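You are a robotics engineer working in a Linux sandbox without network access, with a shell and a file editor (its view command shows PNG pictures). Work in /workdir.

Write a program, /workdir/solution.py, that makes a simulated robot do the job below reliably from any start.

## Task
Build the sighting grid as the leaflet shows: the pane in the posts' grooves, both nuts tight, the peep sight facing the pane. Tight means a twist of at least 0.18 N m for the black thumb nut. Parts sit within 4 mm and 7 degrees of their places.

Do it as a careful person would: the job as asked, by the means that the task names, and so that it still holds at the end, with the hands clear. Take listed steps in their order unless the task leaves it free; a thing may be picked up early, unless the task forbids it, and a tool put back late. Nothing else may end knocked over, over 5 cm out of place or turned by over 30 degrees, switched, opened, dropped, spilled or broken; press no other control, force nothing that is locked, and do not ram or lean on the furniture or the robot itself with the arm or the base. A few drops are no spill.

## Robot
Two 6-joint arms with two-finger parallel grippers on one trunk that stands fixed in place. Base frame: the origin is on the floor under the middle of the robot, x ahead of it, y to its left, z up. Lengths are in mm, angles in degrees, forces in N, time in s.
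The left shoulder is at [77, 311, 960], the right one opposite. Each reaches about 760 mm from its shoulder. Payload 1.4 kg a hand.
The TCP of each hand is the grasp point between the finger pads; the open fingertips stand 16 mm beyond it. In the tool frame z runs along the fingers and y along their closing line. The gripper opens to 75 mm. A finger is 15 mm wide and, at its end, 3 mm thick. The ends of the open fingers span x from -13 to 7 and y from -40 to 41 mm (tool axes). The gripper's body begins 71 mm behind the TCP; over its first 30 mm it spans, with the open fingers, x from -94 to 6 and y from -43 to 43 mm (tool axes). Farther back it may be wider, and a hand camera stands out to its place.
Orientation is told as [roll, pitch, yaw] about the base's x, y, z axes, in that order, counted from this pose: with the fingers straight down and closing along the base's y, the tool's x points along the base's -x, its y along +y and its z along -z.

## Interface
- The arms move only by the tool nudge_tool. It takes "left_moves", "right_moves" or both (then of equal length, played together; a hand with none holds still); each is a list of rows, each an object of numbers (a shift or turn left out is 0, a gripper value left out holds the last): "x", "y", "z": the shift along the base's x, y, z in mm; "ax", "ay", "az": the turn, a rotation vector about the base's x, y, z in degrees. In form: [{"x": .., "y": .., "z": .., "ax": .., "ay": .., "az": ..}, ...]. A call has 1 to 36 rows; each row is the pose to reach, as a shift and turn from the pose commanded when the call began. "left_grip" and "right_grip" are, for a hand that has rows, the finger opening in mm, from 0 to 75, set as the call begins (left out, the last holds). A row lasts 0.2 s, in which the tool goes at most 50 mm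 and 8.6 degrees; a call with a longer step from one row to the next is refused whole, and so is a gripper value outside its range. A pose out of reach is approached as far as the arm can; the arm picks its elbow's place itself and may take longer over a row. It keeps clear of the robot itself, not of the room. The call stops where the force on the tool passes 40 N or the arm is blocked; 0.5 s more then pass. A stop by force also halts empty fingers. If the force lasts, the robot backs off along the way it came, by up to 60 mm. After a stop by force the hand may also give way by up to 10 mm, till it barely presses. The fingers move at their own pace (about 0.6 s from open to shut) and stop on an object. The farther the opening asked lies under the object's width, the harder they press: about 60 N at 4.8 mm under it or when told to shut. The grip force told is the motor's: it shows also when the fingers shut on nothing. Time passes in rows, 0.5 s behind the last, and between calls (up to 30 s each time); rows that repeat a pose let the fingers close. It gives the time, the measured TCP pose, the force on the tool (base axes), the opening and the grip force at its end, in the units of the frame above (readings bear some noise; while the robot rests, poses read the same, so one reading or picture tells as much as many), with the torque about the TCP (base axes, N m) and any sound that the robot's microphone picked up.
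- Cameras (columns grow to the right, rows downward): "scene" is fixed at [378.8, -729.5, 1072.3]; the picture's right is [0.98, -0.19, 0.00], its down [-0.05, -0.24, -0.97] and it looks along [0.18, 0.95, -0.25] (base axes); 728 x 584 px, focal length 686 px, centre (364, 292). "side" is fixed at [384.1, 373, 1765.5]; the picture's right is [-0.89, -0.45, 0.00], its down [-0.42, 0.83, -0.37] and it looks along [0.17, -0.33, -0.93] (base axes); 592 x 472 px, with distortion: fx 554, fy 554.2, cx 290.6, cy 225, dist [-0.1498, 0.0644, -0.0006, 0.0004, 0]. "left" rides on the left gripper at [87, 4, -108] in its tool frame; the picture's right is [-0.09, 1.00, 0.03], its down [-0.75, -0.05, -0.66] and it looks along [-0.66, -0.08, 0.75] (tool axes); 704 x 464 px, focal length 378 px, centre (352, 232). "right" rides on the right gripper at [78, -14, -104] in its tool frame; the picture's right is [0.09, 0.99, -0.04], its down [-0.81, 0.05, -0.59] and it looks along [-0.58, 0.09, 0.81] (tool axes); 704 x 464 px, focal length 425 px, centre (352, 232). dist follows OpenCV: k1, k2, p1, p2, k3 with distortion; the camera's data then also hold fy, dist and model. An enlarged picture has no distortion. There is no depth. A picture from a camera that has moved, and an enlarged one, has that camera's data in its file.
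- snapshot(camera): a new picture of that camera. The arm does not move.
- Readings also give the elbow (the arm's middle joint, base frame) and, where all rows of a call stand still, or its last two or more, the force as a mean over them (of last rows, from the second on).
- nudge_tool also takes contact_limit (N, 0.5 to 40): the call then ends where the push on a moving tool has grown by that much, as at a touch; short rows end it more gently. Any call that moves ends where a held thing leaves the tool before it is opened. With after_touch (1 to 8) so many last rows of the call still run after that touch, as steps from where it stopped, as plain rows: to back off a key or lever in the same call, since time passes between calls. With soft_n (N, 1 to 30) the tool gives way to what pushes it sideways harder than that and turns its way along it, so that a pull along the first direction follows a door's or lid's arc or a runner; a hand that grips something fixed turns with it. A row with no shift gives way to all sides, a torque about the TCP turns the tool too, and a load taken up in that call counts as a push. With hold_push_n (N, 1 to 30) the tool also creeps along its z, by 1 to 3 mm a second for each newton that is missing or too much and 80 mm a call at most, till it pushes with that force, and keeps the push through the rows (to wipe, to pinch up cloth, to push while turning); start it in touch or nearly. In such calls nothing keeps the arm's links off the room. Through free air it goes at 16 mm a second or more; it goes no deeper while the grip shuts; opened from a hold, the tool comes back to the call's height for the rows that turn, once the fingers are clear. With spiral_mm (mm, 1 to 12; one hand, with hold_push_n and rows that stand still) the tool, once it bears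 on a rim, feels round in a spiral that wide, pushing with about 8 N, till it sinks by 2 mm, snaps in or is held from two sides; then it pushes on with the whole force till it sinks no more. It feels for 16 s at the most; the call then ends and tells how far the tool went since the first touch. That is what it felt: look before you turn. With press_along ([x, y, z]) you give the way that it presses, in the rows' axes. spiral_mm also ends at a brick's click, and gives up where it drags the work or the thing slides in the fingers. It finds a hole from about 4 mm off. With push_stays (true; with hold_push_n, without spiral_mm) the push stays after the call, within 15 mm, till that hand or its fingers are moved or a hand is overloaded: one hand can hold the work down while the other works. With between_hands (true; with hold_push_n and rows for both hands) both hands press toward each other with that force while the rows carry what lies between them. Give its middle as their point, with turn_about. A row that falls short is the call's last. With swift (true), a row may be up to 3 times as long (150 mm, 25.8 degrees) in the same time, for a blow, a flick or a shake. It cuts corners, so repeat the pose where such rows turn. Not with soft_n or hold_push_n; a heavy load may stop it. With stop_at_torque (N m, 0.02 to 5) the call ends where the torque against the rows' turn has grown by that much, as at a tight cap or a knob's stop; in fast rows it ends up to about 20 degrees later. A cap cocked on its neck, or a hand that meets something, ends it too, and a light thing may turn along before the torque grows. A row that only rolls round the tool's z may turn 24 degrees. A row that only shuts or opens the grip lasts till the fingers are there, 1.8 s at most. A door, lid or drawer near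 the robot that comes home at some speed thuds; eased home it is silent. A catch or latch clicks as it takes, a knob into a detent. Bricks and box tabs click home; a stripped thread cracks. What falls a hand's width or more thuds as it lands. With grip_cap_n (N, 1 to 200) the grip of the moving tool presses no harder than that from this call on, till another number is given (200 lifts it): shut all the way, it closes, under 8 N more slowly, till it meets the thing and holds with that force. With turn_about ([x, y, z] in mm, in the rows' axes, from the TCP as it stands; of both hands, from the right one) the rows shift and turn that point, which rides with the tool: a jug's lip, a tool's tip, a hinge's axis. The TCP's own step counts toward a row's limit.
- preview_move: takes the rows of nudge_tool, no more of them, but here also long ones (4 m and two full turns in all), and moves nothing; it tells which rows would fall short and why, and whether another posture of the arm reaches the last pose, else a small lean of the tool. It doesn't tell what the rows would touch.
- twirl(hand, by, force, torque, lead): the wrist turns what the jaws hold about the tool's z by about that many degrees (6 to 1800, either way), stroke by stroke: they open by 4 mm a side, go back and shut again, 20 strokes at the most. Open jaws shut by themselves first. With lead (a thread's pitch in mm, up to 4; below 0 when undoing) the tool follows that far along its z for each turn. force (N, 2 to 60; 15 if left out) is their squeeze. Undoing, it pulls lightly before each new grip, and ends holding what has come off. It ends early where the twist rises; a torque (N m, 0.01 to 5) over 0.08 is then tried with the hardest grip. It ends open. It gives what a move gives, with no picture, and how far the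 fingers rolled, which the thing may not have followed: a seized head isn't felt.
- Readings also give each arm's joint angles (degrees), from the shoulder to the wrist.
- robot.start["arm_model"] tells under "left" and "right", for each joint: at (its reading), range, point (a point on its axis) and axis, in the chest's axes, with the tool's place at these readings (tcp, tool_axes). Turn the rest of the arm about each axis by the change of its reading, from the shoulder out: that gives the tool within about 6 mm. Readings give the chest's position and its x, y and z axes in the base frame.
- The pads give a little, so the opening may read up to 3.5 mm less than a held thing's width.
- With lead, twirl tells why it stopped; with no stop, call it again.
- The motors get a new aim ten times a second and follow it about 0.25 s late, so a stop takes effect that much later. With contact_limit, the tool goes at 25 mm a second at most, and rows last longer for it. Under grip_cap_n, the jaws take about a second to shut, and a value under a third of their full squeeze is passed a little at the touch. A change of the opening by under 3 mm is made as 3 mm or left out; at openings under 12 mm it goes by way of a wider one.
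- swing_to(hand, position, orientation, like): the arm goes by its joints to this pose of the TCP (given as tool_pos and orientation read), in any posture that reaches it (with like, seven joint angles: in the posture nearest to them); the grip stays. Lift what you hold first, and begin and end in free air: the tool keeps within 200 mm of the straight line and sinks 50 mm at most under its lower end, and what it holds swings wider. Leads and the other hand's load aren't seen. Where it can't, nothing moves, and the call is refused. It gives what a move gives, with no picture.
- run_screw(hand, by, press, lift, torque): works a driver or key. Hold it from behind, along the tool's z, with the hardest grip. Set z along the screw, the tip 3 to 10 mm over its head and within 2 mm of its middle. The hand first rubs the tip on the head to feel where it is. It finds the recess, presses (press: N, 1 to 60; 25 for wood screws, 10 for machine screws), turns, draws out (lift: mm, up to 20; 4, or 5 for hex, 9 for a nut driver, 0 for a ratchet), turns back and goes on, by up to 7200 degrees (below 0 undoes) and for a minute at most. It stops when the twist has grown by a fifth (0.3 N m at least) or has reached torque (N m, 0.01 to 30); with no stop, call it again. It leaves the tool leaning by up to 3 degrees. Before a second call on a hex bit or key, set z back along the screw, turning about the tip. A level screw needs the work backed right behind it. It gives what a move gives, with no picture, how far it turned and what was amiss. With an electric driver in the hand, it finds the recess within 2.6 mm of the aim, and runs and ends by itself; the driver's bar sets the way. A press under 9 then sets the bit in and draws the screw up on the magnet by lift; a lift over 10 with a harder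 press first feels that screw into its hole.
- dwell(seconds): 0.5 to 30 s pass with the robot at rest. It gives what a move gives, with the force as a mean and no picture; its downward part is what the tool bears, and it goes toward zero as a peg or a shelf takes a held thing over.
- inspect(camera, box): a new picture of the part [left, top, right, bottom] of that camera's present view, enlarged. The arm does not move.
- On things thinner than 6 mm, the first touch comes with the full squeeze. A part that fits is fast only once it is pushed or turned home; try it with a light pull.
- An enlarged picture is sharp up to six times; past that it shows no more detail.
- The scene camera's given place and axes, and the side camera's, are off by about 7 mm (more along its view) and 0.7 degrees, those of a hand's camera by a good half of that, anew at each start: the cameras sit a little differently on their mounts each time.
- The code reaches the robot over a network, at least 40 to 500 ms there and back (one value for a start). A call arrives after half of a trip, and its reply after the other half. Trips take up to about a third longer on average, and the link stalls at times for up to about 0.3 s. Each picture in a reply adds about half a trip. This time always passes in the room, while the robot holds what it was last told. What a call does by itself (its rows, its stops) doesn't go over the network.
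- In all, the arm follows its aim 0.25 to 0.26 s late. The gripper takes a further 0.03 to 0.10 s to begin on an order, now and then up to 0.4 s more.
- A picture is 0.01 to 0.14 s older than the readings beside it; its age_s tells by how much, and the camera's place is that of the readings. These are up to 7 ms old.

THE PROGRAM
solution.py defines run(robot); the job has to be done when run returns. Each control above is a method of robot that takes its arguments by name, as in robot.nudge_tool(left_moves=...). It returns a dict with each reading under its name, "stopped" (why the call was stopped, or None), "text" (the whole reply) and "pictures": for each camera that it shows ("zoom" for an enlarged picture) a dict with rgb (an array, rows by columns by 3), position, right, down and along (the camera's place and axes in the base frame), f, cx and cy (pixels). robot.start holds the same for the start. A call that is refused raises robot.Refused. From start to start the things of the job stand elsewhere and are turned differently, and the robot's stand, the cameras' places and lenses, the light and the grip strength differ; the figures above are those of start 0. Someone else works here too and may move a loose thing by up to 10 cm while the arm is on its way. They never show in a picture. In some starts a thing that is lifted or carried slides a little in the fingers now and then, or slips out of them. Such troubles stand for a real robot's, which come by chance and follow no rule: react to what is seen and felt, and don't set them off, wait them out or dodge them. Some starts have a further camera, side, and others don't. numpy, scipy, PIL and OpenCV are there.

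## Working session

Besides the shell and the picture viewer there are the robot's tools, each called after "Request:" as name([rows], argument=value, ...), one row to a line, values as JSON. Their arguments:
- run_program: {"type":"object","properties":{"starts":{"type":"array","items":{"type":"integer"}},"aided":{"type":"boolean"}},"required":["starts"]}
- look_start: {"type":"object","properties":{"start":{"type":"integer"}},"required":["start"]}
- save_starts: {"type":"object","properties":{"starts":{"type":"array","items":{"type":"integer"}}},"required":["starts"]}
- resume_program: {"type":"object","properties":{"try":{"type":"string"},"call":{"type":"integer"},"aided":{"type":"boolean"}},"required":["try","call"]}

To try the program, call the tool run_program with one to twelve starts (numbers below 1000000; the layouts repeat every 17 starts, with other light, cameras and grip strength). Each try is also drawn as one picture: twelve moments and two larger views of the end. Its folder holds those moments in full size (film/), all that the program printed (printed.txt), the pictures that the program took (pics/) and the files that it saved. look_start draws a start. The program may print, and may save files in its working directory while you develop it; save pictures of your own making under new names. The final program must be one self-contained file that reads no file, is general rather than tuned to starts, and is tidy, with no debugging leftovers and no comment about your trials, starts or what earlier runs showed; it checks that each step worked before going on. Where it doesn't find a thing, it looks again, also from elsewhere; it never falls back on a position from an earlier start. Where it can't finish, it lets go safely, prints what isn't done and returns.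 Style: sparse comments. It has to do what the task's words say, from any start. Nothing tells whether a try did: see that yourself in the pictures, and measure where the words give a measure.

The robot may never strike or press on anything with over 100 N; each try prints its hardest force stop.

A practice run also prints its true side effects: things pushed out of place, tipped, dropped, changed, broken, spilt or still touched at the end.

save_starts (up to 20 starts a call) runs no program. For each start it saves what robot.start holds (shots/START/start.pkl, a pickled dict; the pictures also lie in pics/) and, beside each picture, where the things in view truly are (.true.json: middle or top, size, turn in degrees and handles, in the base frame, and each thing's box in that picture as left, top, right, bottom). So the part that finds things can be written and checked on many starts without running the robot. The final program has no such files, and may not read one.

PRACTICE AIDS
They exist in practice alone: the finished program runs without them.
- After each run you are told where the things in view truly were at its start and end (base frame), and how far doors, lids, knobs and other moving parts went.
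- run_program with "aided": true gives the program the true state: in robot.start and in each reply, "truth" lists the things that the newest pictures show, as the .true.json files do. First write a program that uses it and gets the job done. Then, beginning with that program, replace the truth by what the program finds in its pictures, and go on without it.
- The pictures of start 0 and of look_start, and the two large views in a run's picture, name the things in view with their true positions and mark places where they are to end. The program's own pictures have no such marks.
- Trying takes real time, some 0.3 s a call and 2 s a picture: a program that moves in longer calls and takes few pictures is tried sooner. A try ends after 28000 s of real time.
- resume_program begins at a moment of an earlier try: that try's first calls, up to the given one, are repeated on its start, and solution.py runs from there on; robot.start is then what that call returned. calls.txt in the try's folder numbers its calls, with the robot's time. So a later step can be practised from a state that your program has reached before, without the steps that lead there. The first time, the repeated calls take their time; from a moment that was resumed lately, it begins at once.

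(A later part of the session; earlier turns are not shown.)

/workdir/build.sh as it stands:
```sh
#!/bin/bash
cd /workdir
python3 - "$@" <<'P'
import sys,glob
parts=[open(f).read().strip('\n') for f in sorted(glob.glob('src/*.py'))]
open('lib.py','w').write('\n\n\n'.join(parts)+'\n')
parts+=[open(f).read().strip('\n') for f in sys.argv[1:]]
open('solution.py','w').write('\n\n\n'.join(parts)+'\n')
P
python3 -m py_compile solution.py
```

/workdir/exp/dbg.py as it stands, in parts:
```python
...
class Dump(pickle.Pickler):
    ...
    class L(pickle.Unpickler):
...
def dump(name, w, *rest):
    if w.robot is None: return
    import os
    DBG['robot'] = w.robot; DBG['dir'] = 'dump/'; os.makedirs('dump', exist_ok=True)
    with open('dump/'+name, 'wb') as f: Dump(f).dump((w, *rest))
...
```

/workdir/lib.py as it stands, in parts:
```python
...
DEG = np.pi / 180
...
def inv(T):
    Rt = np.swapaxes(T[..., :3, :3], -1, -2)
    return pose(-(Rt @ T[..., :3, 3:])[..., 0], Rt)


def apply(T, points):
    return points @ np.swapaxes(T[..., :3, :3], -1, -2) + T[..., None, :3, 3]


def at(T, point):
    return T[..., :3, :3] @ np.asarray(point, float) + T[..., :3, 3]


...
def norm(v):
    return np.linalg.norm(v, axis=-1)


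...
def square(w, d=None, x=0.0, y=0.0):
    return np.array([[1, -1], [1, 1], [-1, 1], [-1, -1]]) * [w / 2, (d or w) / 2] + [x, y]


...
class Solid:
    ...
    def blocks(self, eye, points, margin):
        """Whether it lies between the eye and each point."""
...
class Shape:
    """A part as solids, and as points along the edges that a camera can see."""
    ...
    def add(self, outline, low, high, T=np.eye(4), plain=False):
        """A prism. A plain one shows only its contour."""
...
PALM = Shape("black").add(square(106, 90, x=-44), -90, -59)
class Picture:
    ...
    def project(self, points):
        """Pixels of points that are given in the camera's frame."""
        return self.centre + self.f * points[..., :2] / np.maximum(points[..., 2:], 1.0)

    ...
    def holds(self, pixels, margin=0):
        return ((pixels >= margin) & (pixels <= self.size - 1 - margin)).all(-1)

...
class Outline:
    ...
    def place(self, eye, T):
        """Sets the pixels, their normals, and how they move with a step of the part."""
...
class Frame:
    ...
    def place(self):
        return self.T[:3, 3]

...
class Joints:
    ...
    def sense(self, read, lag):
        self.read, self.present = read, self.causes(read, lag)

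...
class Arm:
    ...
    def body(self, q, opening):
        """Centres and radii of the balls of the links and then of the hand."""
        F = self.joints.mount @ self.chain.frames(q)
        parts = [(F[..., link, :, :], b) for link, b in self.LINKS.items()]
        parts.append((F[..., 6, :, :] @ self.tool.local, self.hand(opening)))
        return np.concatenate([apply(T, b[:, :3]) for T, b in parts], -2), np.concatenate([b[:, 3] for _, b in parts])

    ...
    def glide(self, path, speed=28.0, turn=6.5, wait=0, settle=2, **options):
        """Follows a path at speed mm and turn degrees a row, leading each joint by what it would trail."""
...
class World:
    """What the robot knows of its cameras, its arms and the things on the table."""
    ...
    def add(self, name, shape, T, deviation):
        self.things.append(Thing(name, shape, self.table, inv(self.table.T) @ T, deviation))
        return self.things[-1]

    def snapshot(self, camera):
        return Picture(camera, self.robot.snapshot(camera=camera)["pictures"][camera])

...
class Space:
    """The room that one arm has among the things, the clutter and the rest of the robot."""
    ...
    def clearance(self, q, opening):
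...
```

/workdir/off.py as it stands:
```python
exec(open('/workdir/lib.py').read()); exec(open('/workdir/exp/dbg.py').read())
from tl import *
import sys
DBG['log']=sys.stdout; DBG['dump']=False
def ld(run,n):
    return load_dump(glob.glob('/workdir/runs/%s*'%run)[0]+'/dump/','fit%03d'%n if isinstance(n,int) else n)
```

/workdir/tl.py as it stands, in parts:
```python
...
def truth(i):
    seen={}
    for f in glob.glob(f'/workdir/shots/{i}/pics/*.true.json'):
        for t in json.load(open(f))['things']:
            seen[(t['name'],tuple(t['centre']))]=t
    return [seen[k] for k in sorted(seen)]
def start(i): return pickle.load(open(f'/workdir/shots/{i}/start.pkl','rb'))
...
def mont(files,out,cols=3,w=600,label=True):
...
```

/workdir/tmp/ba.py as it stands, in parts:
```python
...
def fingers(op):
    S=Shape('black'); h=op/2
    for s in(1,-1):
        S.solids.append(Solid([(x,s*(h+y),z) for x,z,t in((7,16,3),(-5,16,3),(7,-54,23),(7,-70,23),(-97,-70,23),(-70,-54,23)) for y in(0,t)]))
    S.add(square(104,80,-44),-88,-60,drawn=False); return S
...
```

```bash
cd /workdir && cat exp/dbg.py exp/e12.py exp/e13.py exp/e15.py; cat tmp/pl2.py
```

```text
import pickle, time
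np.set_printoptions(precision=2, suppress=True, linewidth=200)
U6 = spread(1, 1)
DBG = dict(n=0, draw=True, dump=True, seen={}, t0=time.time(), log=None)
def trace(*a):
    if DBG['log'] is None: DBG['log'] = open('trace.txt', 'w')
    print('%5.0f' % (time.time()-DBG['t0']), *a, file=DBG['log'], flush=True)
class Dump(pickle.Pickler):
    def persistent_id(self, o):
        if isinstance(o, (type, Shape)):
            for k, v in list(globals().items())+[('FINGERS[%d]' % s, f) for s, f in FINGERS.items()]:
                if v is o: return k
        if o is DBG.get('robot') and o is not None: return 'None'
        if isinstance(o, Picture):
            if not hasattr(o, 'saved'):
                DBG['p'] = DBG.get('p', 0)+1; o.saved = 'p%04d' % DBG['p']
                pickle.dump({k: v for k, v in o.__dict__.items() if k in ('camera', 'f', 'centre', 'rgb', 'bend', 'size', 'told')}, open(DBG['dir']+o.saved, 'wb'))
            return 'load_picture(where+"%s")' % o.saved
def load_picture(f):
    p = Picture.__new__(Picture); p.__dict__.update(pickle.load(open(f, 'rb'))); return p
def load_dump(where, name):
    class L(pickle.Unpickler):
        def persistent_load(self, k): return eval(k, globals(), dict(where=where))
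    return L(open(where+name, 'rb')).load()
def dump(name, w, *rest):
    if w.robot is None: return
    import os
    DBG['robot'] = w.robot; DBG['dir'] = 'dump/'; os.makedirs('dump', exist_ok=True)
    with open('dump/'+name, 'wb') as f: Dump(f).dump((w, *rest))
def _evidence(self, width, f=Outline.evidence):
    DBG['seen'][id(self)] = self; return f(self, width)
def _fit(world, pictures, *things, f=World.fit, **k):
    DBG['n'] += 1; DBG['seen'] = {}; T0 = things[0].T if things else None
    if DBG['dump']: dump('fit%03d' % DBG['n'], world, pictures, things)
    r = f(world, pictures, *things, **k); outlines = list(DBG['seen'].values())
    if not things: return r
    if len(things) > 3: trace('  fit', DBG['n'], 'all', pictures[0].camera, ' '.join('%s %.2f' % (o.thing.name[-4:], o.quality) for o in outlines))
    else: trace('  fit', DBG['n'], things[0].name[-5:], ' '.join('%s:%d/%.2f' % (o.picture.camera[:2], len(o), o.quality) for o in outlines), (step_between(T0, things[0].T)/U6).round(1))
    for o in outlines if DBG['draw'] else ():
        p = o.picture
        if not hasattr(p, 'drawn'): p.drawn = p.rgb[..., ::-1].copy(); p.file = 'fit%03d_%s_%d.jpg' % (DBG['n'], p.camera, pictures.index(p))
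        for u, v in o.pixels: cv2.circle(p.drawn, (int(u*16), int(v*16)), 12, (255, 0, 255), -1, 16, 4)
        if world.robot: cv2.imwrite(p.file, p.drawn)
    return r
def _glide(a, path, speed=28., *r, f=Arm.glide, **k):
    q0 = a.q; f(a, path, speed, *r, **k)
    with open('glides.pkl', 'ab') as h: pickle.dump((a.side, q0, np.array(path), a.q, speed, a.drag.copy(), a.joints.weight(a.q)), h)
def _read(a, r, f=Arm.read):
    x = [l for l in r.get('text', '').split('\n') if l and not l.startswith(('left_', 'right_', 'chest', 'clock', 'right joints', 'left joints'))]
    if x and r is not getattr(a, 'reply', r): trace('TEXT', x)
    f(a, r)
Outline.evidence, World.fit, Arm.glide, Arm.read = _evidence, _fit, _glide, _read
KIND={'grid frame base':BASE,'grooved post':POST,'grid pane':PANE,'top rail':RAIL,'sight stem':STEM,'peep sight':PEEP,'black thumb nut':NUT,'post holder':HOLDER,'pane holder':STAND}
def from_truth(world, truth):
    z = [t for t in truth if t['name']=='grid frame base'][0]['foot_top_z'][0]
    world.table.local = pose((0, 0, z)); world.belief.P[world.table.span, world.table.span] *= .001
    for t in truth:
        if t['name'] in KIND and not any(x.name==t['name'] and norm(x.place[:2]-t['centre'][:2])<15 for x in world.things):
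            k = KIND[t['name']]; loose = k in (POST, PANE)
            world.add(t['name'], k, upright(*t['centre'][:2], t['foot_top_z'][0] if loose else z, t['yaw']*DEG), spread((1.5, 1.5, .5), (2, 2, 1)) if loose else spread((.6, .6, 0), (0, 0, .6 if k.period else 0)))
def aided(robot):
    W = Worker(robot); w = W.world; tr = robot.start['truth']
    for a in w.arms: w.fit([a.view], *a.fingers.values())
    for a in w.arms: a.glide([np.array([35 if a.side=='left' else -35, 6, 90, 84, 0, 0])*DEG])
    pics = []
    for c in w.cameras:
        r = robot.snapshot(camera=c); tr = tr + r['truth']; pics.append(Picture(c, r['pictures'][c]))
    from_truth(w, tr)
    w.clutter = Boxes([(upright(*t['centre'], t['yaw']*DEG), -np.array(t['size'])/2, np.array(t['size'])/2) for t in tr if t['name'] not in KIND and t['name'] != 'leaflet'])
    for p in pics[:len(w.fixed)]:
        for t in sorted(w.things, key=lambda t: -t.shape.radius): w.fit([p], t)
    for p in pics[len(w.fixed):]: w.fit([p], *w.things)
    return W, w, lambda s: [t for t in w.things if t.shape is s]
def keep(p, name):
    cv2.imwrite(name+'.png', p.rgb[..., ::-1]); return p
def choose(W, things, seat):
    w = W.world; res = []
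    for t in things:
        H = HANDLING[t.shape]; n = 24 if t.shape is NUT else round(2*np.pi/t.shape.period)
        for a in w.arms:
            S = Space(w, a, [t], True); Q = seat.where()@pose(R=rot(2, np.arange(n)*2*np.pi/n))
            if t.shape is NUT: c1 = rate(S, t.shape, Q[0], H.grasps, seat.depth+10).reshape(24, -1); c1 = np.array([np.roll(c1, -j, 0).ravel() for j in range(24)])
            else: c1 = rate(S, t.shape, Q[:, None], H.grasps, seat.depth+10)
            c = .5*rate(S, t.shape, t.T, H.grasps, 30)+c1+H.costs; j = np.unravel_index(c.argmin(), c.shape)
            res.append((c[j], a, t, H.grasps[j[1]], Q[j[0]]))
    return min(res, key=lambda r: r[0])
def bring(W, things, seat):
    c, a, t, G, Q = choose(W, things, seat); things.remove(t); w = W.world
    trace('=====', t.name, a.side, c, 'tilt', np.arctan2(-G[2, 0], -G[2, 2])/DEG)
    busy = a.inverse(np.array([t.T@G, backed_off(t.T@G, 50), Q@G, shifted(Q@G, (seat.depth+20)*UP), backed_off(Q@G, 50)]))[0]
    W.watch(w.other(a), seat.above(0)[:3, 3], busy)
    W.pick(a, t, G, 32)
    W.travel(a, a.inverse(shifted(Q, (seat.depth+18)*UP)@inv(t.local))[0])
    return a, t
def mount(W, things, seat):
    a, t = bring(W, things, seat)
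    W.insert(a, seat); W.push_home(a, seat); home = W.goal(a, seat, -seat.depth)@t.local; W.release(a)
    t.assume(seat.hosts[0] if len(seat.hosts) == 1 else seat.hosts[0].parent, home, spread((.4, .4, .4), (.5, .5, 2)))
    for h in seat.hosts: W.unsettle(h)
    r = W.look_at_seat(a, t, seat); trace('RESULT', t.name, step_between(seat.where(), t.T)/U6, np.array(r))
    return t
def resumed(robot, where):
    """rebuild the worker from the dump 'end' of an earlier run"""
    w = load_dump(where+'dump/', 'end')[0]; w.robot = robot
    for a in w.arms: a.robot = robot
    W = Worker.__new__(Worker); W.world, W.rng = w, w.rng
    return W, w, lambda s: [t for t in w.things if t.shape is s]
def run(robot):
    W, w, g = aided(robot); B = g(BASE)[0]; P = g(POST)
    posts = [mount(W, P, socket(POST, B, -POST_X, POST_Y)), mount(W, P, socket(POST, B, POST_X, POST_Y, np.pi))]
    mount(W, g(PANE), grooves(posts)); mount(W, g(RAIL), studs(posts))
    stem = mount(W, g(STEM), socket(STEM, B, 0, STEM_Y)); mount(W, g(PEEP), pin(stem, B))
def run(robot):
    W, w, g = resumed(robot, '/workdir/runs/024_start1/'); B = g(BASE)[0]
    for a in w.arms: a.anchor(); a.drag *= 0
    post = min(g(POST), key=lambda p: p.place[1]); seat = stud(post)
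    a, t = bring(W, g(NUT), seat); o = w.other(a)
    W.insert(a, seat); h = W.heights(t, seat)[0]; W.release(a)
    t.assume(post, seat.above(h), spread((.5, .5, 1), (1, 1, 0)))
    A = np.arange(-180, 360, 5)*DEG; tilt = 30
    T = t.T@np.array([grasp(0, 5, x, tilt*DEG) for x in A]); q, c = strain(a, T); ok = c < 2.2
    lab, n = ndimage.label(ok); A = A[max((np.flatnonzero(lab == k+1) for k in range(n)), key=len)][1:-1]
    GG = np.array([grasp(0, 4.5, x, tilt*DEG) for x in A[::-1]]); trace('arc', len(A)*5)
    def arc(dz=0): return a.inverse(upright(*t.place+dz*UP, yaw_of(t.T))@GG)[0]
    def truth(r): return [(x['name'][-4:], x['centre'], x['yaw']) for x in r['truth'] if x['name'] in ('black thumb nut', 'top rail') and x['centre'][2] > 800]
    W.travel(a, arc(30)[0]); a.slide(a.forward(arc()[0]))
    for k in range(18):
        stop = False
        try: a.glide(arc(-.5)[1:], turn=7.5, wait=5, settle=0, stop_at_torque=.15, **a.gripping(0, 20))
        except Stopped as e: stop = True
        trace('turned', a.opening, a.error(a.forward(arc()[-1]), PINCH)/U6, a.reply[a.side+'_ft_torque'])
        q = arc(1); i = norm(q-a.q).argmin(); j = len(q)//3 if stop else 0
        a.glide(q[j:i+1][::-1] if i >= j else q[i:j+1], 40, 13, wait=3, settle=1, swift=True, **a.gripping(48))
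        trace('back', a.error(a.forward(q[j]), PINCH)/U6, a.reply['clock'])
        t.loosen(spread((.1, .1, .6), (.2, .2, 0))); W.unsettle(post)
        r = robot.snapshot(camera=a.side); p = Picture(a.side, r['pictures'][a.side]); w.fit([p], t, post, g(RAIL)[0])
        trace('seen', k, W.heights(t, seat)[0].round(2), truth(r))
        if stop and k > 8: break
    a.jaws(0, 50); dump('end', w); trace('CLOCK', a.reply['clock'])
    for F in (8, 0):
        for tau in (.1, .2, .3, .3, .4, .4, .5, .5):
            T = a.T; a.push(np.array([0, 0, -F, 0, 0, -tau]), t.middle)
            trace(F, tau, a.reply[a.side+'_ft_torque'], a.reply[a.side+'_ft_force'], (step_between(T, a.T)/U6).round(1), truth(robot.snapshot(camera=a.side)))
        a.relax()
def run(robot):
    W, w, g = resumed(robot, '/workdir/runs/027_start1/'); B = g(BASE)[0]; o, a = w.arms
    t = max(g(NUT), key=lambda n: n.place[2]); out = []
    def extra(r): return [l for l in r['text'].split('\n') if not l.startswith(('left', 'right_', 'chest', 'clock', 'right joints'))]
    B.assume(w.table, upright(417, 0, 735, -108*DEG), spread((1, 1, 0), (0, 0, 1))); w.locate('left')
    T = upright(*at(B.T, (-70, -50, 22)))@grasp(0, 0, -.8, 35*DEG)
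    W.travel(o, o.inverse(shifted(T, 20*UP))[0], 0); o.slide(shifted(T, -3*UP), 5)
    K = np.array([80, 80, 80, 10, 10, 10.]); q0 = o.q
    for F in (0, 4, 8, 12, 16, 20):
        o.play([o.band(q0)[0]+o.joints.jacobian(at(o.T, (-3, 0, 15)))[2]*-F/1000/K]*2)
        trace('press', F, o.reply['left_ft_force'], (o.command-o.joints.read)/DEG, o.error(T, PINCH)/U6)
    for grip in (10, 15, 25, 40, 60):
        t.loosen(spread((2, 2, .5), (.5, .5, 0))); w.fit([w.snapshot('right')], t)
        mid = yaw_of(inv(t.T)@a.T@inv(grasp(0, 5, 0, 10*DEG)))
        def q(x): return a.inverse(t.T@grasp(0, 4, mid-x*DEG, 10*DEG))[0]
        a.inch(a.forward(q(0)), PINCH); a.jaws(0, grip, 1); trace('grip', grip, a.reply['right_gripper_force'], a.opening)
        for x in (1, 2, 3, 4.5, 6, 8, 10, 13, 16):
            m, h = a.band(q(x)); a.play([m+np.clip((q(x)-q(0))/(.1*DEG), -1, 1)*h]*3); r = a.reply
            tr = robot.snapshot(camera='right')['truth']
            trace(x, r['right_ft_torque'], r['right_ft_force'], ((a.command-a.joints.read)/DEG).round(1), a.opening, [(x['yaw']) for x in tr if x['name'] in ('black thumb nut', 'top rail') and x['centre'][2] > 800], extra(r))
        a.relax(); a.jaws(40)
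from lib import *; from tl import *
import lib
exec(open('exp/dbg.py').read())
class R: pass
def world(i):
    r=R(); r.start=start(i); w=World(r); tr=truth(i); from_truth(w,tr)
    for t in tr:
        if t['name'] not in KIND and t['name']!='leaflet': w.add(t['name'],Shape('x').add(square(*t['size'][:2]),0,t['size'][2],drawn=False),upright(*t['centre'][:2],t['foot_top_z'][0],t['yaw']*DEG),np.zeros(6))
    return w
def desc(G): return 't%d x%d'%(round(np.arctan2(-G[2,0],-G[2,2])/DEG),round(at(G,PINCH)[0]))
for i in list(range(1,17))+[17,0]:
    w=world(i); g=lambda s:[t for t in w.things if t.shape is s]; B=g(BASE)[0].T; out=[]; t0=time.time()
    z=BASE_TOP-POST_TENON; socks=[B@upright(-73,48,z,0),B@upright(73,48,z,np.pi)]; top=z+POST_TOP; studs=[B@upright(s*73,48,top+15) for s in(-1,1)]
    def best(things,targets,lift,l0=30):
        res=[]
        for t in things:
            H=HANDLING[t.shape]; n=1 if t.shape is POST else 24 if t.shape is NUT else round(2*np.pi/t.shape.period)
            for a in w.arms:
                S=Space(w,a,[t],True); c0=rate(S,t.shape,t.T,H.grasps,l0)
                for k,Q in enumerate(targets):
                    if t.shape is NUT: c1=rate(S,t.shape,Q,H.grasps,lift).reshape(24,-1); c1=np.array([np.roll(c1,-j,0).ravel() for j in range(24)])
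                    else: c1=rate(S,t.shape,(Q@pose(R=rot(2,np.arange(n)*2*np.pi/n)))[:,None],H.grasps,lift)
                    c=.5*c0+c1+H.costs; j=np.unravel_index(c.argmin(),c.shape)
                    res.append((c[j],a.side[0],desc(H.grasps[j[1]]),c0.min(),c1.min(),t,k))
        b=min(res,key=lambda r:r[0]); t,k=b[5:]
        out.append('%s %.1f %s %s'%(t.name[-4:],*b[:3]) if b[0]<4 else '**%s %.1f pick %s put %s'%(t.name[-4:],b[0],*('%.1f/%.1f'%tuple(min(r[m] for r in res if r[1]==h) for h in 'lr') for m in(3,4))))
        t.local=inv(w.table.T)@targets.pop(k); things.remove(t)
    P=g(POST); best(P,socks,22); best(P,socks,22)
    best(g(PANE),[B@upright(0,48,22)],116); best(g(RAIL),[B@upright(0,48,top)],35)
    N=g(NUT); best(N,studs,20); 
    if N: best(N,studs,20)
    best(g(STEM),[B@upright(0,-52,8)],20); best(g(PEEP),[B@upright(0,-52,52)],15)
    print(i,int(B[0,3]),' | '.join(out))
print(time.time()-t0)
```

```bash
cd /workdir && ls shots/1/pics && python3 - <<'E'
from tl import *
mont([f'shots/1/pics/'+f for f in sorted(__import__('os').listdir('shots/1/pics')) if f.endswith('.png')],'tmp/a.png',2,720)
for t in truth(1): print(t['name'],t['centre'],t['size'],t.get('yaw'))
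E
```

```text
000_left.json
000_left.png
000_left.true.json
000_right.json
000_right.png
000_right.true.json
000_scene.json
000_scene.png
000_scene.true.json
000_side.json
000_side.png
000_side.true.json
black thumb nut [228.0, -233.0, 743.0] [26.0, 26.0, 16.0] -17.0
black thumb nut [342.0, -300.0, 743.0] [26.0, 26.0, 16.0] 54.0
brass column [451.0, -377.0, 812.0] [24.0, 24.0, 142.0] -85.0
column holder [451.0, -377.0, 749.0] [70.0, 70.0, 28.0] -85.0
grid frame base [432.0, 0.0, 746.0] [200.0, 150.0, 22.0] -97.0
grid pane [448.0, -192.0, 793.0] [134.0, 3.0, 108.0] -16.0
grooved post [365.0, 156.0, 818.0] [24.0, 24.0, 155.0] 165.0
grooved post [427.0, 152.0, 818.0] [24.0, 24.0, 155.0] 9.0
pane holder [448.0, -190.0, 747.0] [60.0, 156.0, 24.0] -106.0
peep sight [230.0, 59.0, 757.0] [28.0, 18.0, 44.0] -57.0
post holder [427.0, 152.0, 746.0] [56.0, 176.0, 21.0] -93.0
prism arm [257.0, -380.0, 750.0] [107.0, 26.0, 29.0] -130.0
sight stem [257.0, 134.0, 762.0] [18.0, 18.0, 53.0] 79.0
thick thumb [280.0, 362.0, 763.0] [23.0, 23.0, 56.0] -73.0
top rail [263.0, -72.0, 743.0] [176.0, 24.0, 15.0] -90.0
wooden palm [454.0, 304.0, 783.0] [102.0, 33.0, 95.0] -126.0
```

View /workdir/tmp/a.png

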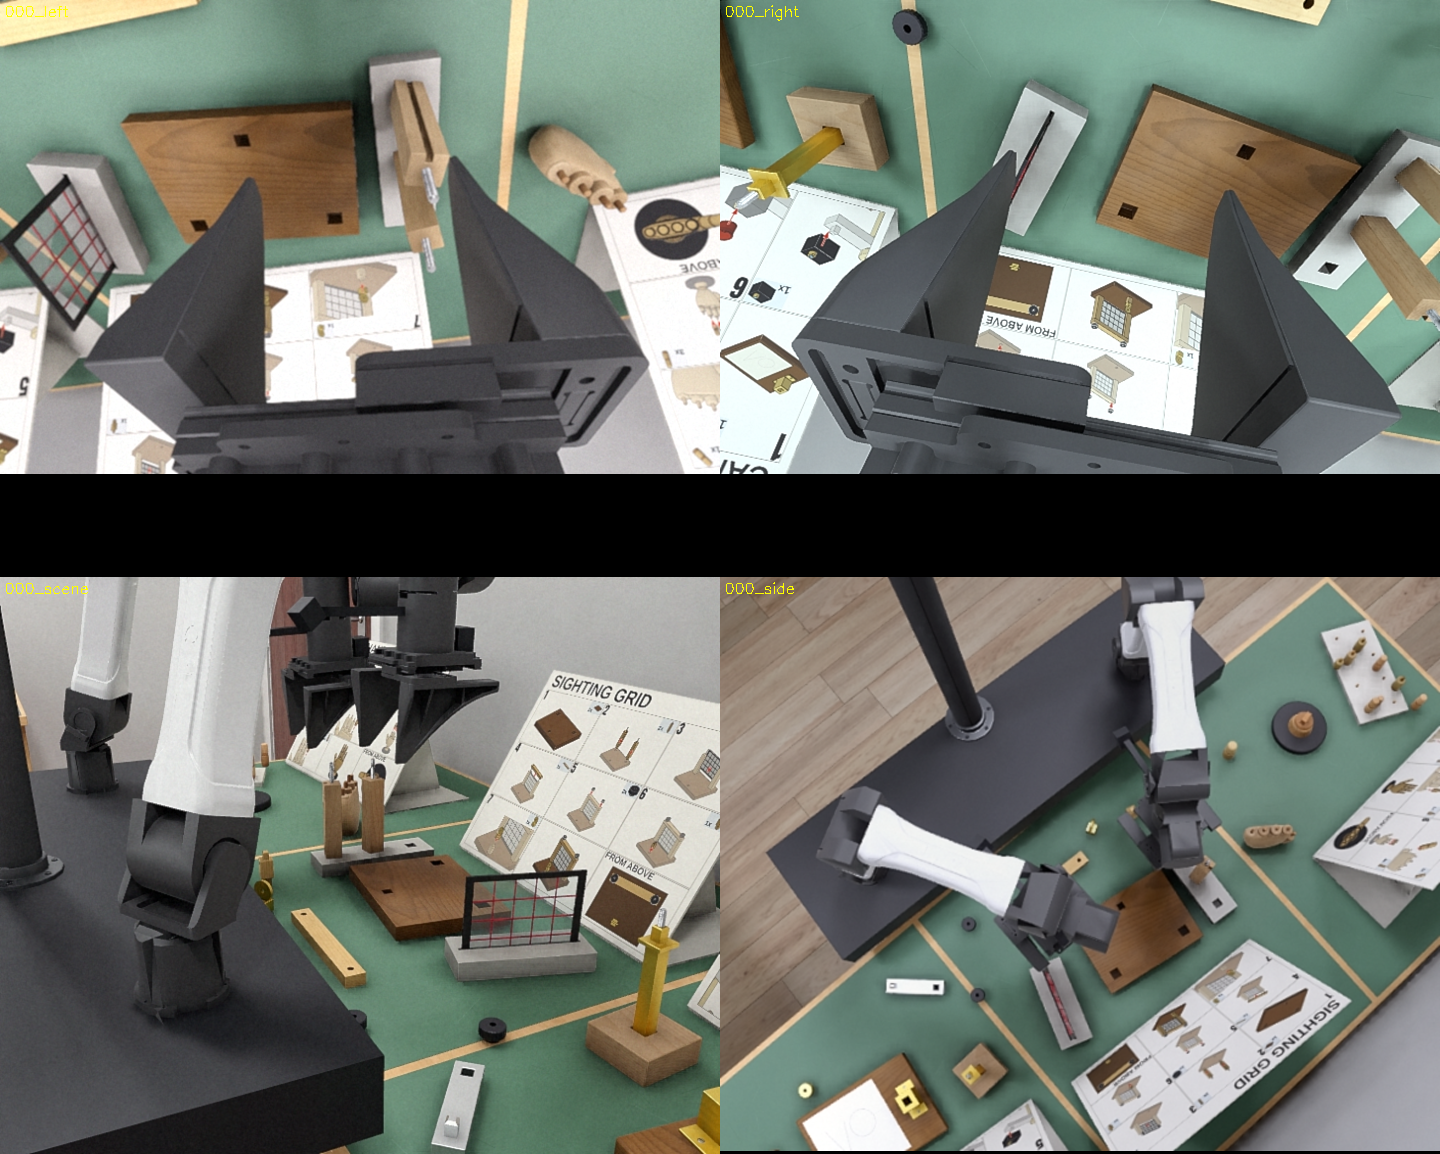

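```bash
cd /workdir && python3 - <<'E'
from tl import *
import collections
K={'grid frame base','grooved post','grid pane','top rail','sight stem','peep sight','black thumb nut','post holder','pane holder'}
D=collections.defaultdict(list)
for i in list(range(17))+[17,34]:
    s=start(i); tr=truth(i)
    b=[t for t in tr if t['name']=='grid frame base'][0]
    print(i,np.round(s['left_tool_pos']),np.round(s['right_tool_pos']),np.round(s['left_orientation']),b['centre'],b['yaw'],np.round(s['pictures']['scene']['position']),np.round(s['pictures']['side']['position']))
    for t in tr:
        D[t['name']].append(t['centre']+t['size'])
for k,v in D.items():
    v=np.array(v); print(k in K,k,len(v),v[:,:2].min(0),v[:,:2].max(0),v[0,3:])
E
```

```text
0 [ 262.  469. 1019.] [ 299. -145.  959.] [0. 0. 1.] [639.0, 56.0, 750.0] -96.0 [ 379. -730. 1072.] [ 384.  373. 1766.]
1 [311. 122. 955.] [ 310. -117.  990.] [ 0. -0. -1.] [432.0, 0.0, 746.0] -97.0 [ -15. -789. 1158.] [ 497. -150. 2056.]
2 [347. 189. 964.] [266. -51. 962.] [ 0. -1. -1.] [411.0, 34.0, 753.0] -90.0 [ 230.  902. 1046.] [ -80. -220. 2018.]
3 [300. 261. 965.] [ 305. -302.  961.] [ 1. -0. -0.] [370.0, 143.0, 757.0] -89.0 [  271. -1143.  1105.] [  97.  -66. 1742.]
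4 [272. 444. 955.] [ 286. -168. 1006.] [0. 1. 1.] [542.0, -91.0, 748.0] -104.0 [ -190. -1081.  1156.] [ 212.  300. 1770.]
5 [ 266.  465. 1003.] [ 345. -195.  966.] [1. 0. 1.] [484.0, -19.0, 756.0] 84.0 [   8. -647. 1245.] [ 135.  197. 1765.]
6 [305. 130. 961.] [ 299. -146.  961.] [-0.  0. -1.] [551.0, 4.0, 753.0] -106.0 [ 113.  720. 1052.] [ 711.  -19. 2051.]
7 [ 285.  178. 1021.] [ 277. -438.  957.] [ 1. -0. -1.] [396.0, 36.0, 751.0] -88.0 [ 224.  683. 1141.] [ -85. -305. 2005.]
8 [318. 234. 960.] [270. -21. 961.] [-1.  0. -0.] [435.0, 157.0, 752.0] -69.0 [ -76.  816. 1077.] [ 627.  514. 2017.]
9 [306. 133. 968.] [ 312. -113.  994.] [-0.  0. -1.] [476.0, -81.0, 759.0] -106.0 [ 331.  789. 1094.] [ 632. -182. 1738.]
10 [260.  80. 988.] [ 324. -223.  960.] [-0.  0. -1.] [457.0, -3.0, 752.0] -95.0 [ 275.  747. 1223.] [ 109.  210. 2028.]
11 [265. 456. 998.] [ 342. -196.  963.] [0. 0. 1.] [493.0, -19.0, 754.0] -77.0 [ 131.  923. 1105.] [ 184.  275. 1766.]
12 [267.  62. 971.] [ 292. -158.  990.] [ 0. -1. -1.] [403.0, -57.0, 761.0] -91.0 [ 126. 1083. 1344.] [ 598.  112. 1701.]
13 [243. 486. 963.] [266. -67. 965.] [0. 0. 1.] [480.0, 27.0, 757.0] -92.0 [  34. -651. 1108.] [ 164.  198. 1764.]
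14 [267. 461. 962.] [ 303. -136.  964.] [0. 0. 1.] [455.0, -41.0, 755.0] -84.0 [ 703. -635. 1133.] [ 220.  108. 1761.]
15 [254. 331. 958.] [270. -18. 960.] [ 1.  0. -1.] [489.0, 113.0, 750.0] -73.0 [ -43.  864. 1146.] [ 642.  116. 1730.]
16 [266. -34. 967.] [ 277. -280.  962.] [-1.  1. -1.] [426.0, -97.0, 754.0] 72.0 [   15. -1189.  1183.] [ 379.   79. 2051.]
17 [259. 465. 986.] [ 295. -154.  990.] [-0.  1.  1.] [639.0, 56.0, 750.0] -96.0 [ 188. -962. 1380.] [ 415. -140. 1755.]
34 [304. 134. 967.] [ 340. -199.  967.] [-1.  0. -1.] [644.0, -64.0, 759.0] -141.0 [ 778.  788. 1128.] [ 512.  222. 1726.]
True black thumb nut 38 [ 175. -385.] [654. 206.] [26. 26. 16.]
True grid frame base 19 [370. -97.] [644. 157.] [200. 150.  22.]
True grid pane 19 [ 330. -271.] [789. 298.] [134.   3. 108.]
True grooved post 38 [ 296. -262.] [706. 336.] [ 24.  24. 155.]
True peep sight 19 [ 223. -187.] [697. 354.] [28. 18. 44.]
True post holder 13 [ 351. -257.] [644. 336.] [ 56. 176.  21.]
False prism arm 18 [ 233. -514.] [ 476. -192.] [107.  26.  29.]
True sight stem 19 [237. -76.] [826. 451.] [18. 18. 53.]
False thick thumb 17 [280. 240.] [515. 540.] [23. 23. 56.]
True top rail 19 [ 218. -359.] [520. 241.] [176.  24.  15.]
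False wooden palm 17 [402. 261.] [640. 541.] [102.  33.  95.]
False brass column 16 [ 409. -461.] [ 557. -177.] [ 24.  24. 142.]
False column holder 16 [ 409. -461.] [ 557. -177.] [70. 70. 28.]
True pane holder 15 [ 330. -269.] [607. 296.] [ 60. 156.  24.]
False lucida board 4 [ 226. -572.] [ 460. -442.] [230. 160.  56.]
False long finger joint 5 [408. 574.] [558. 756.] [18. 18. 47.]
False peg board 1 [592. 596.] [592. 596.] [110. 211.  19.]
False wrist stand 4 [377. 405.] [621. 568.] [110. 110.  62.]
```

```bash
cd /workdir && ./build.sh && cat > tmp/cov.py <<'E'
from off import *
class R: pass
r=R(); r.start=start(1); w=World(r)
X,Y=np.meshgrid(np.arange(150,850,5),np.arange(-600,600,5),indexing='ij'); P=np.c_[X.ravel(),Y.ravel(),np.full(X.size,750.)]
plate=Shape('black').add(square(245,880,x=42.5),795,880)
def cover(a,q):
    a.joints.sense(np.array(q)*DEG,np.zeros(6)); eye=a.camera.T; L=apply(inv(eye),P)
    ok=(L[:,2]>50)&a.view.holds(a.view.project(L),15)
    T=a.T
    for s,B in [(PALM,T),(plate,np.eye(4))]+[(f.shape,T@f.local) for f in a.fingers.values()]:
        for so in s.solids: ok&=~so.blocks(at(inv(B),eye[:3,3]),apply(inv(B),P),4)
    print(a.side,q,T[:3,3].round(),eye[:3,3].round())
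    return ok.reshape(X.shape)
tot=0
for a in w.arms:
    s=1 if a.side=='left' else -1
    for q in STOPS:
        tot=tot+cover(a,[s*q[0],*q[1:]])
im=cv2.applyColorMap(np.uint8(np.minimum(tot,7)*36),cv2.COLORMAP_JET)[::-1,::-1]
im=cv2.resize(im,None,fx=4,fy=4,interpolation=0)
for x in range(200,850,100):
    for y in range(-500,600,100): cv2.putText(im,str(tot[(x-150)//5,(y+600)//5]),(int((595-y)*.8),int((845-x)*.8)+5),0,.5,(255,255,255),1)
cv2.imwrite('tmp/a.png',im)
print(w.arms[0].chain.low/DEG,w.arms[0].chain.high/DEG)
E
(echo "STOPS=[(-30,0,80,80,0,0),(-62,12,84,88,0,0),(-18,22,80,88,0,0),(14,6,88,82,0,0)]"; cat tmp/cov.py) | python3 -
```

```text
left [-30, 0, 80, 80, 0, 0] [ 312.  155. 1081.] [ 223.  216. 1154.]
left [-62, 12, 84, 88, 0, 0] [ 184.   67. 1012.] [ 159.  132. 1122.]
left [-18, 22, 80, 88, 0, 0] [331. 212. 979.] [ 280.  238. 1096.]
left [14, 6, 88, 82, 0, 0] [ 320.  365. 1019.] [ 237.  353. 1119.]
right [30, 0, 80, 80, 0, 0] [ 312. -155. 1081.] [ 221. -220. 1157.]
right [62, 12, 84, 88, 0, 0] [ 184.  -67. 1012.] [ 160. -135. 1127.]
right [18, 22, 80, 88, 0, 0] [ 331. -212.  979.] [ 279. -241. 1101.]
right [-14, 6, 88, 82, 0, 0] [ 320. -365. 1019.] [ 233. -355. 1123.]
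[-173.  -88.    2.  -88.  -88. -118.] [148. 118. 175.  88.  88. 118.]
```

View /workdir/tmp/a.png

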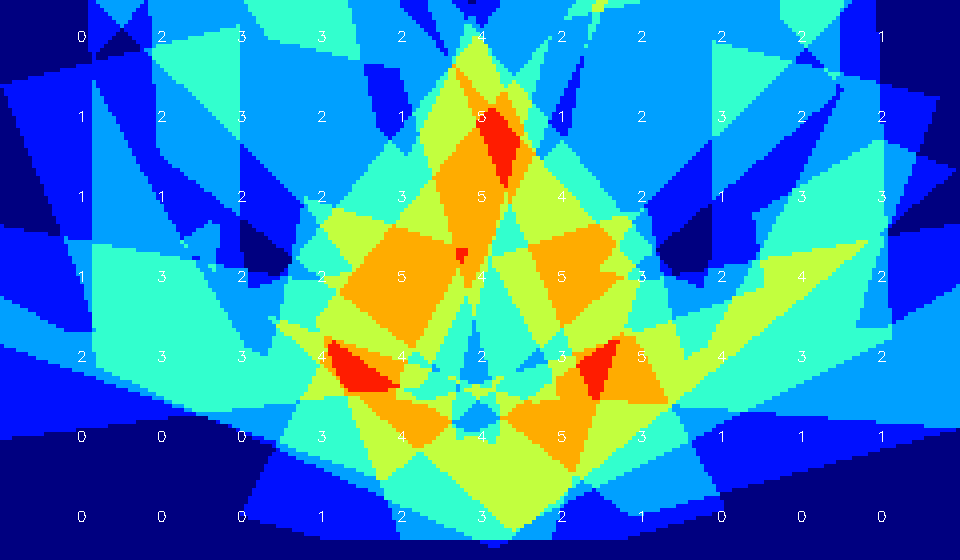

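```bash
cd /workdir && python3 - <<'E'
from off import *
class R: pass
r=R(); r.start=start(1); w=World(r); a=w.arms[1]
X,Y=np.meshgrid(np.arange(180,760,15),np.arange(-480,481,15),indexing='ij'); P=np.c_[X.ravel(),Y.ravel(),np.full(X.size,745.)]
plate=Shape('black').add(square(245,880,x=42.5),795,880)
S=Space(w,a,alone=True); rng=np.random.default_rng(0)
def cover(q):
    a.joints.sense(np.array(q)*DEG,np.zeros(6)); eye=a.camera.T; L=apply(inv(eye),P)
    ok=(L[:,2]>50)&a.view.holds(a.view.project(L),35)
    T=a.T
    for s,B in [(PALM,T),(plate,np.eye(4))]+[(f.shape,T@f.local) for f in a.fingers.values()]:
        for so in s.solids: ok&=~so.blocks(at(inv(B),eye[:3,3]),apply(inv(B),P),7)
    return (ok*np.minimum(1,(480/norm(L))**2)).reshape(X.shape)
C=[]
while len(C)<1500:
    q=np.round(rng.uniform((-30,-10,55,55,-20,-100),(65,35,100,85,20,100))/5)*5
    if rng.random()<.6: q[4]=0
    c,rad=a.body(q*DEG,75)
    if (c[-60:,2]-rad[-60:]).min()<985 or (c[:,0]+rad).max()>470 or (c[:,1]+rad).max()>-30 or S.clearance(q[None]*DEG,75)[0]<35 or q[2]<65: continue
    m=cover(q); C.append((q,m+m[:,::-1]))
M=np.array([c[1] for c in C]); wt=np.exp(-(Y/500)**2-((X-380)/330)**2)
val=lambda t:((1-np.exp(-t*.7))*wt).sum((-1,-2))/wt.sum()
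sel=[]
for k in range(5): sel.append(val(M[sel].sum(0)+M).argmax())
for it in range(15):
    sel.pop(0); sel.append(val(M[sel].sum(0)+M).argmax())
for i in sel:
    a.joints.sense(C[i][0]*DEG,np.zeros(6)); print(C[i][0],a.camera.place.round(),a.camera.T[:3,2])
print(val(M[sel].sum(0))); print(np.round(M[sel].sum(0)[::-3,:33:2]).astype(int))
E
```

```text
[ 30.   5.  90.  70. -15.  -5.] [ 244. -201. 1096.] [ 0.57  0.62 -0.53]
[-15.   0.  95.  80. -10. -60.] [ 256. -458. 1105.] [ 0.54  0.58 -0.62]
[40. -5. 90. 80.  0. 55.] [ 146. -103. 1154.] [ 0.77 -0.05 -0.64]
[ 20.   5.  90.  70. -15. -80.] [ 401. -289. 1097.] [-0.06  0.85 -0.52]
[-25.  -5.  95.  70.   0. -90.] [ 278. -540. 1159.] [ 0.49  0.5  -0.71]
0.8110152588854472
[[1 2 2 2 2 1 1 1 1 1 2 2 2 1 0 1 1]
 [2 2 2 2 2 1 1 1 1 2 2 2 2 2 1 1 1]
 [2 2 1 1 1 1 1 1 2 3 3 3 3 3 2 2 2]
 [2 2 1 1 1 1 2 2 2 4 4 4 3 3 3 2 2]
 [1 2 1 2 2 1 2 2 2 4 4 5 4 4 3 3 2]
 [1 1 2 2 2 2 2 2 3 3 4 4 4 5 5 4 5]
 [2 2 2 3 3 2 2 3 3 3 3 5 4 4 5 6 7]
 [2 2 2 2 3 3 3 3 4 4 4 5 4 5 5 6 6]
 [2 2 2 2 2 3 2 2 3 4 4 4 4 4 5 6 6]
 [1 2 3 3 3 2 3 3 3 3 3 3 3 4 4 4 6]
 [1 2 2 3 3 3 2 3 2 2 2 3 4 4 4 3 2]
 [0 2 2 2 2 2 2 2 3 3 3 4 4 2 2 2 3]
 [0 0 1 1 2 2 2 2 2 3 2 1 2 2 2 2 3]]
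```

```bash
cd /workdir && cat > exp/e16.py <<'E'
def run(robot):
    w = World(robot); out = []; t0 = time.time()
    def shot(c):
        r = robot.snapshot(camera=c)
        out.append((c, r['pictures'][c], [(a.reply and {k: v for k, v in a.reply.items() if k not in ('pictures', 'truth')}, a.command) for a in w.arms], r['truth']))
    def go(a, q): a.glide([np.array(q)*DEG*a.chain.sense[[0, 1, 1, 1, 0, 0]]])
    for a in w.arms: go(a, (-35, 6, 90, 84, 0, 0))
    for c in w.fixed: shot(c)
    for a in w.arms:
        for q in [(30, 5, 90, 70, -15, -5), (40, -5, 90, 80, 0, 55), (30, 20, 78, 85, 0, 0), (20, 5, 90, 70, -15, -80), (-15, 0, 95, 80, -10, -60), (-25, -5, 95, 70, 0, -100)]:
            go(a, q); shot(a.side)
    pickle.dump((robot.start, out), open('survey.pkl', 'wb')); print(round(t0) % 10000, round(time.time()-t0))
E
./build.sh exp/dbg.py exp/e16.py
```

```text
(no output)
```

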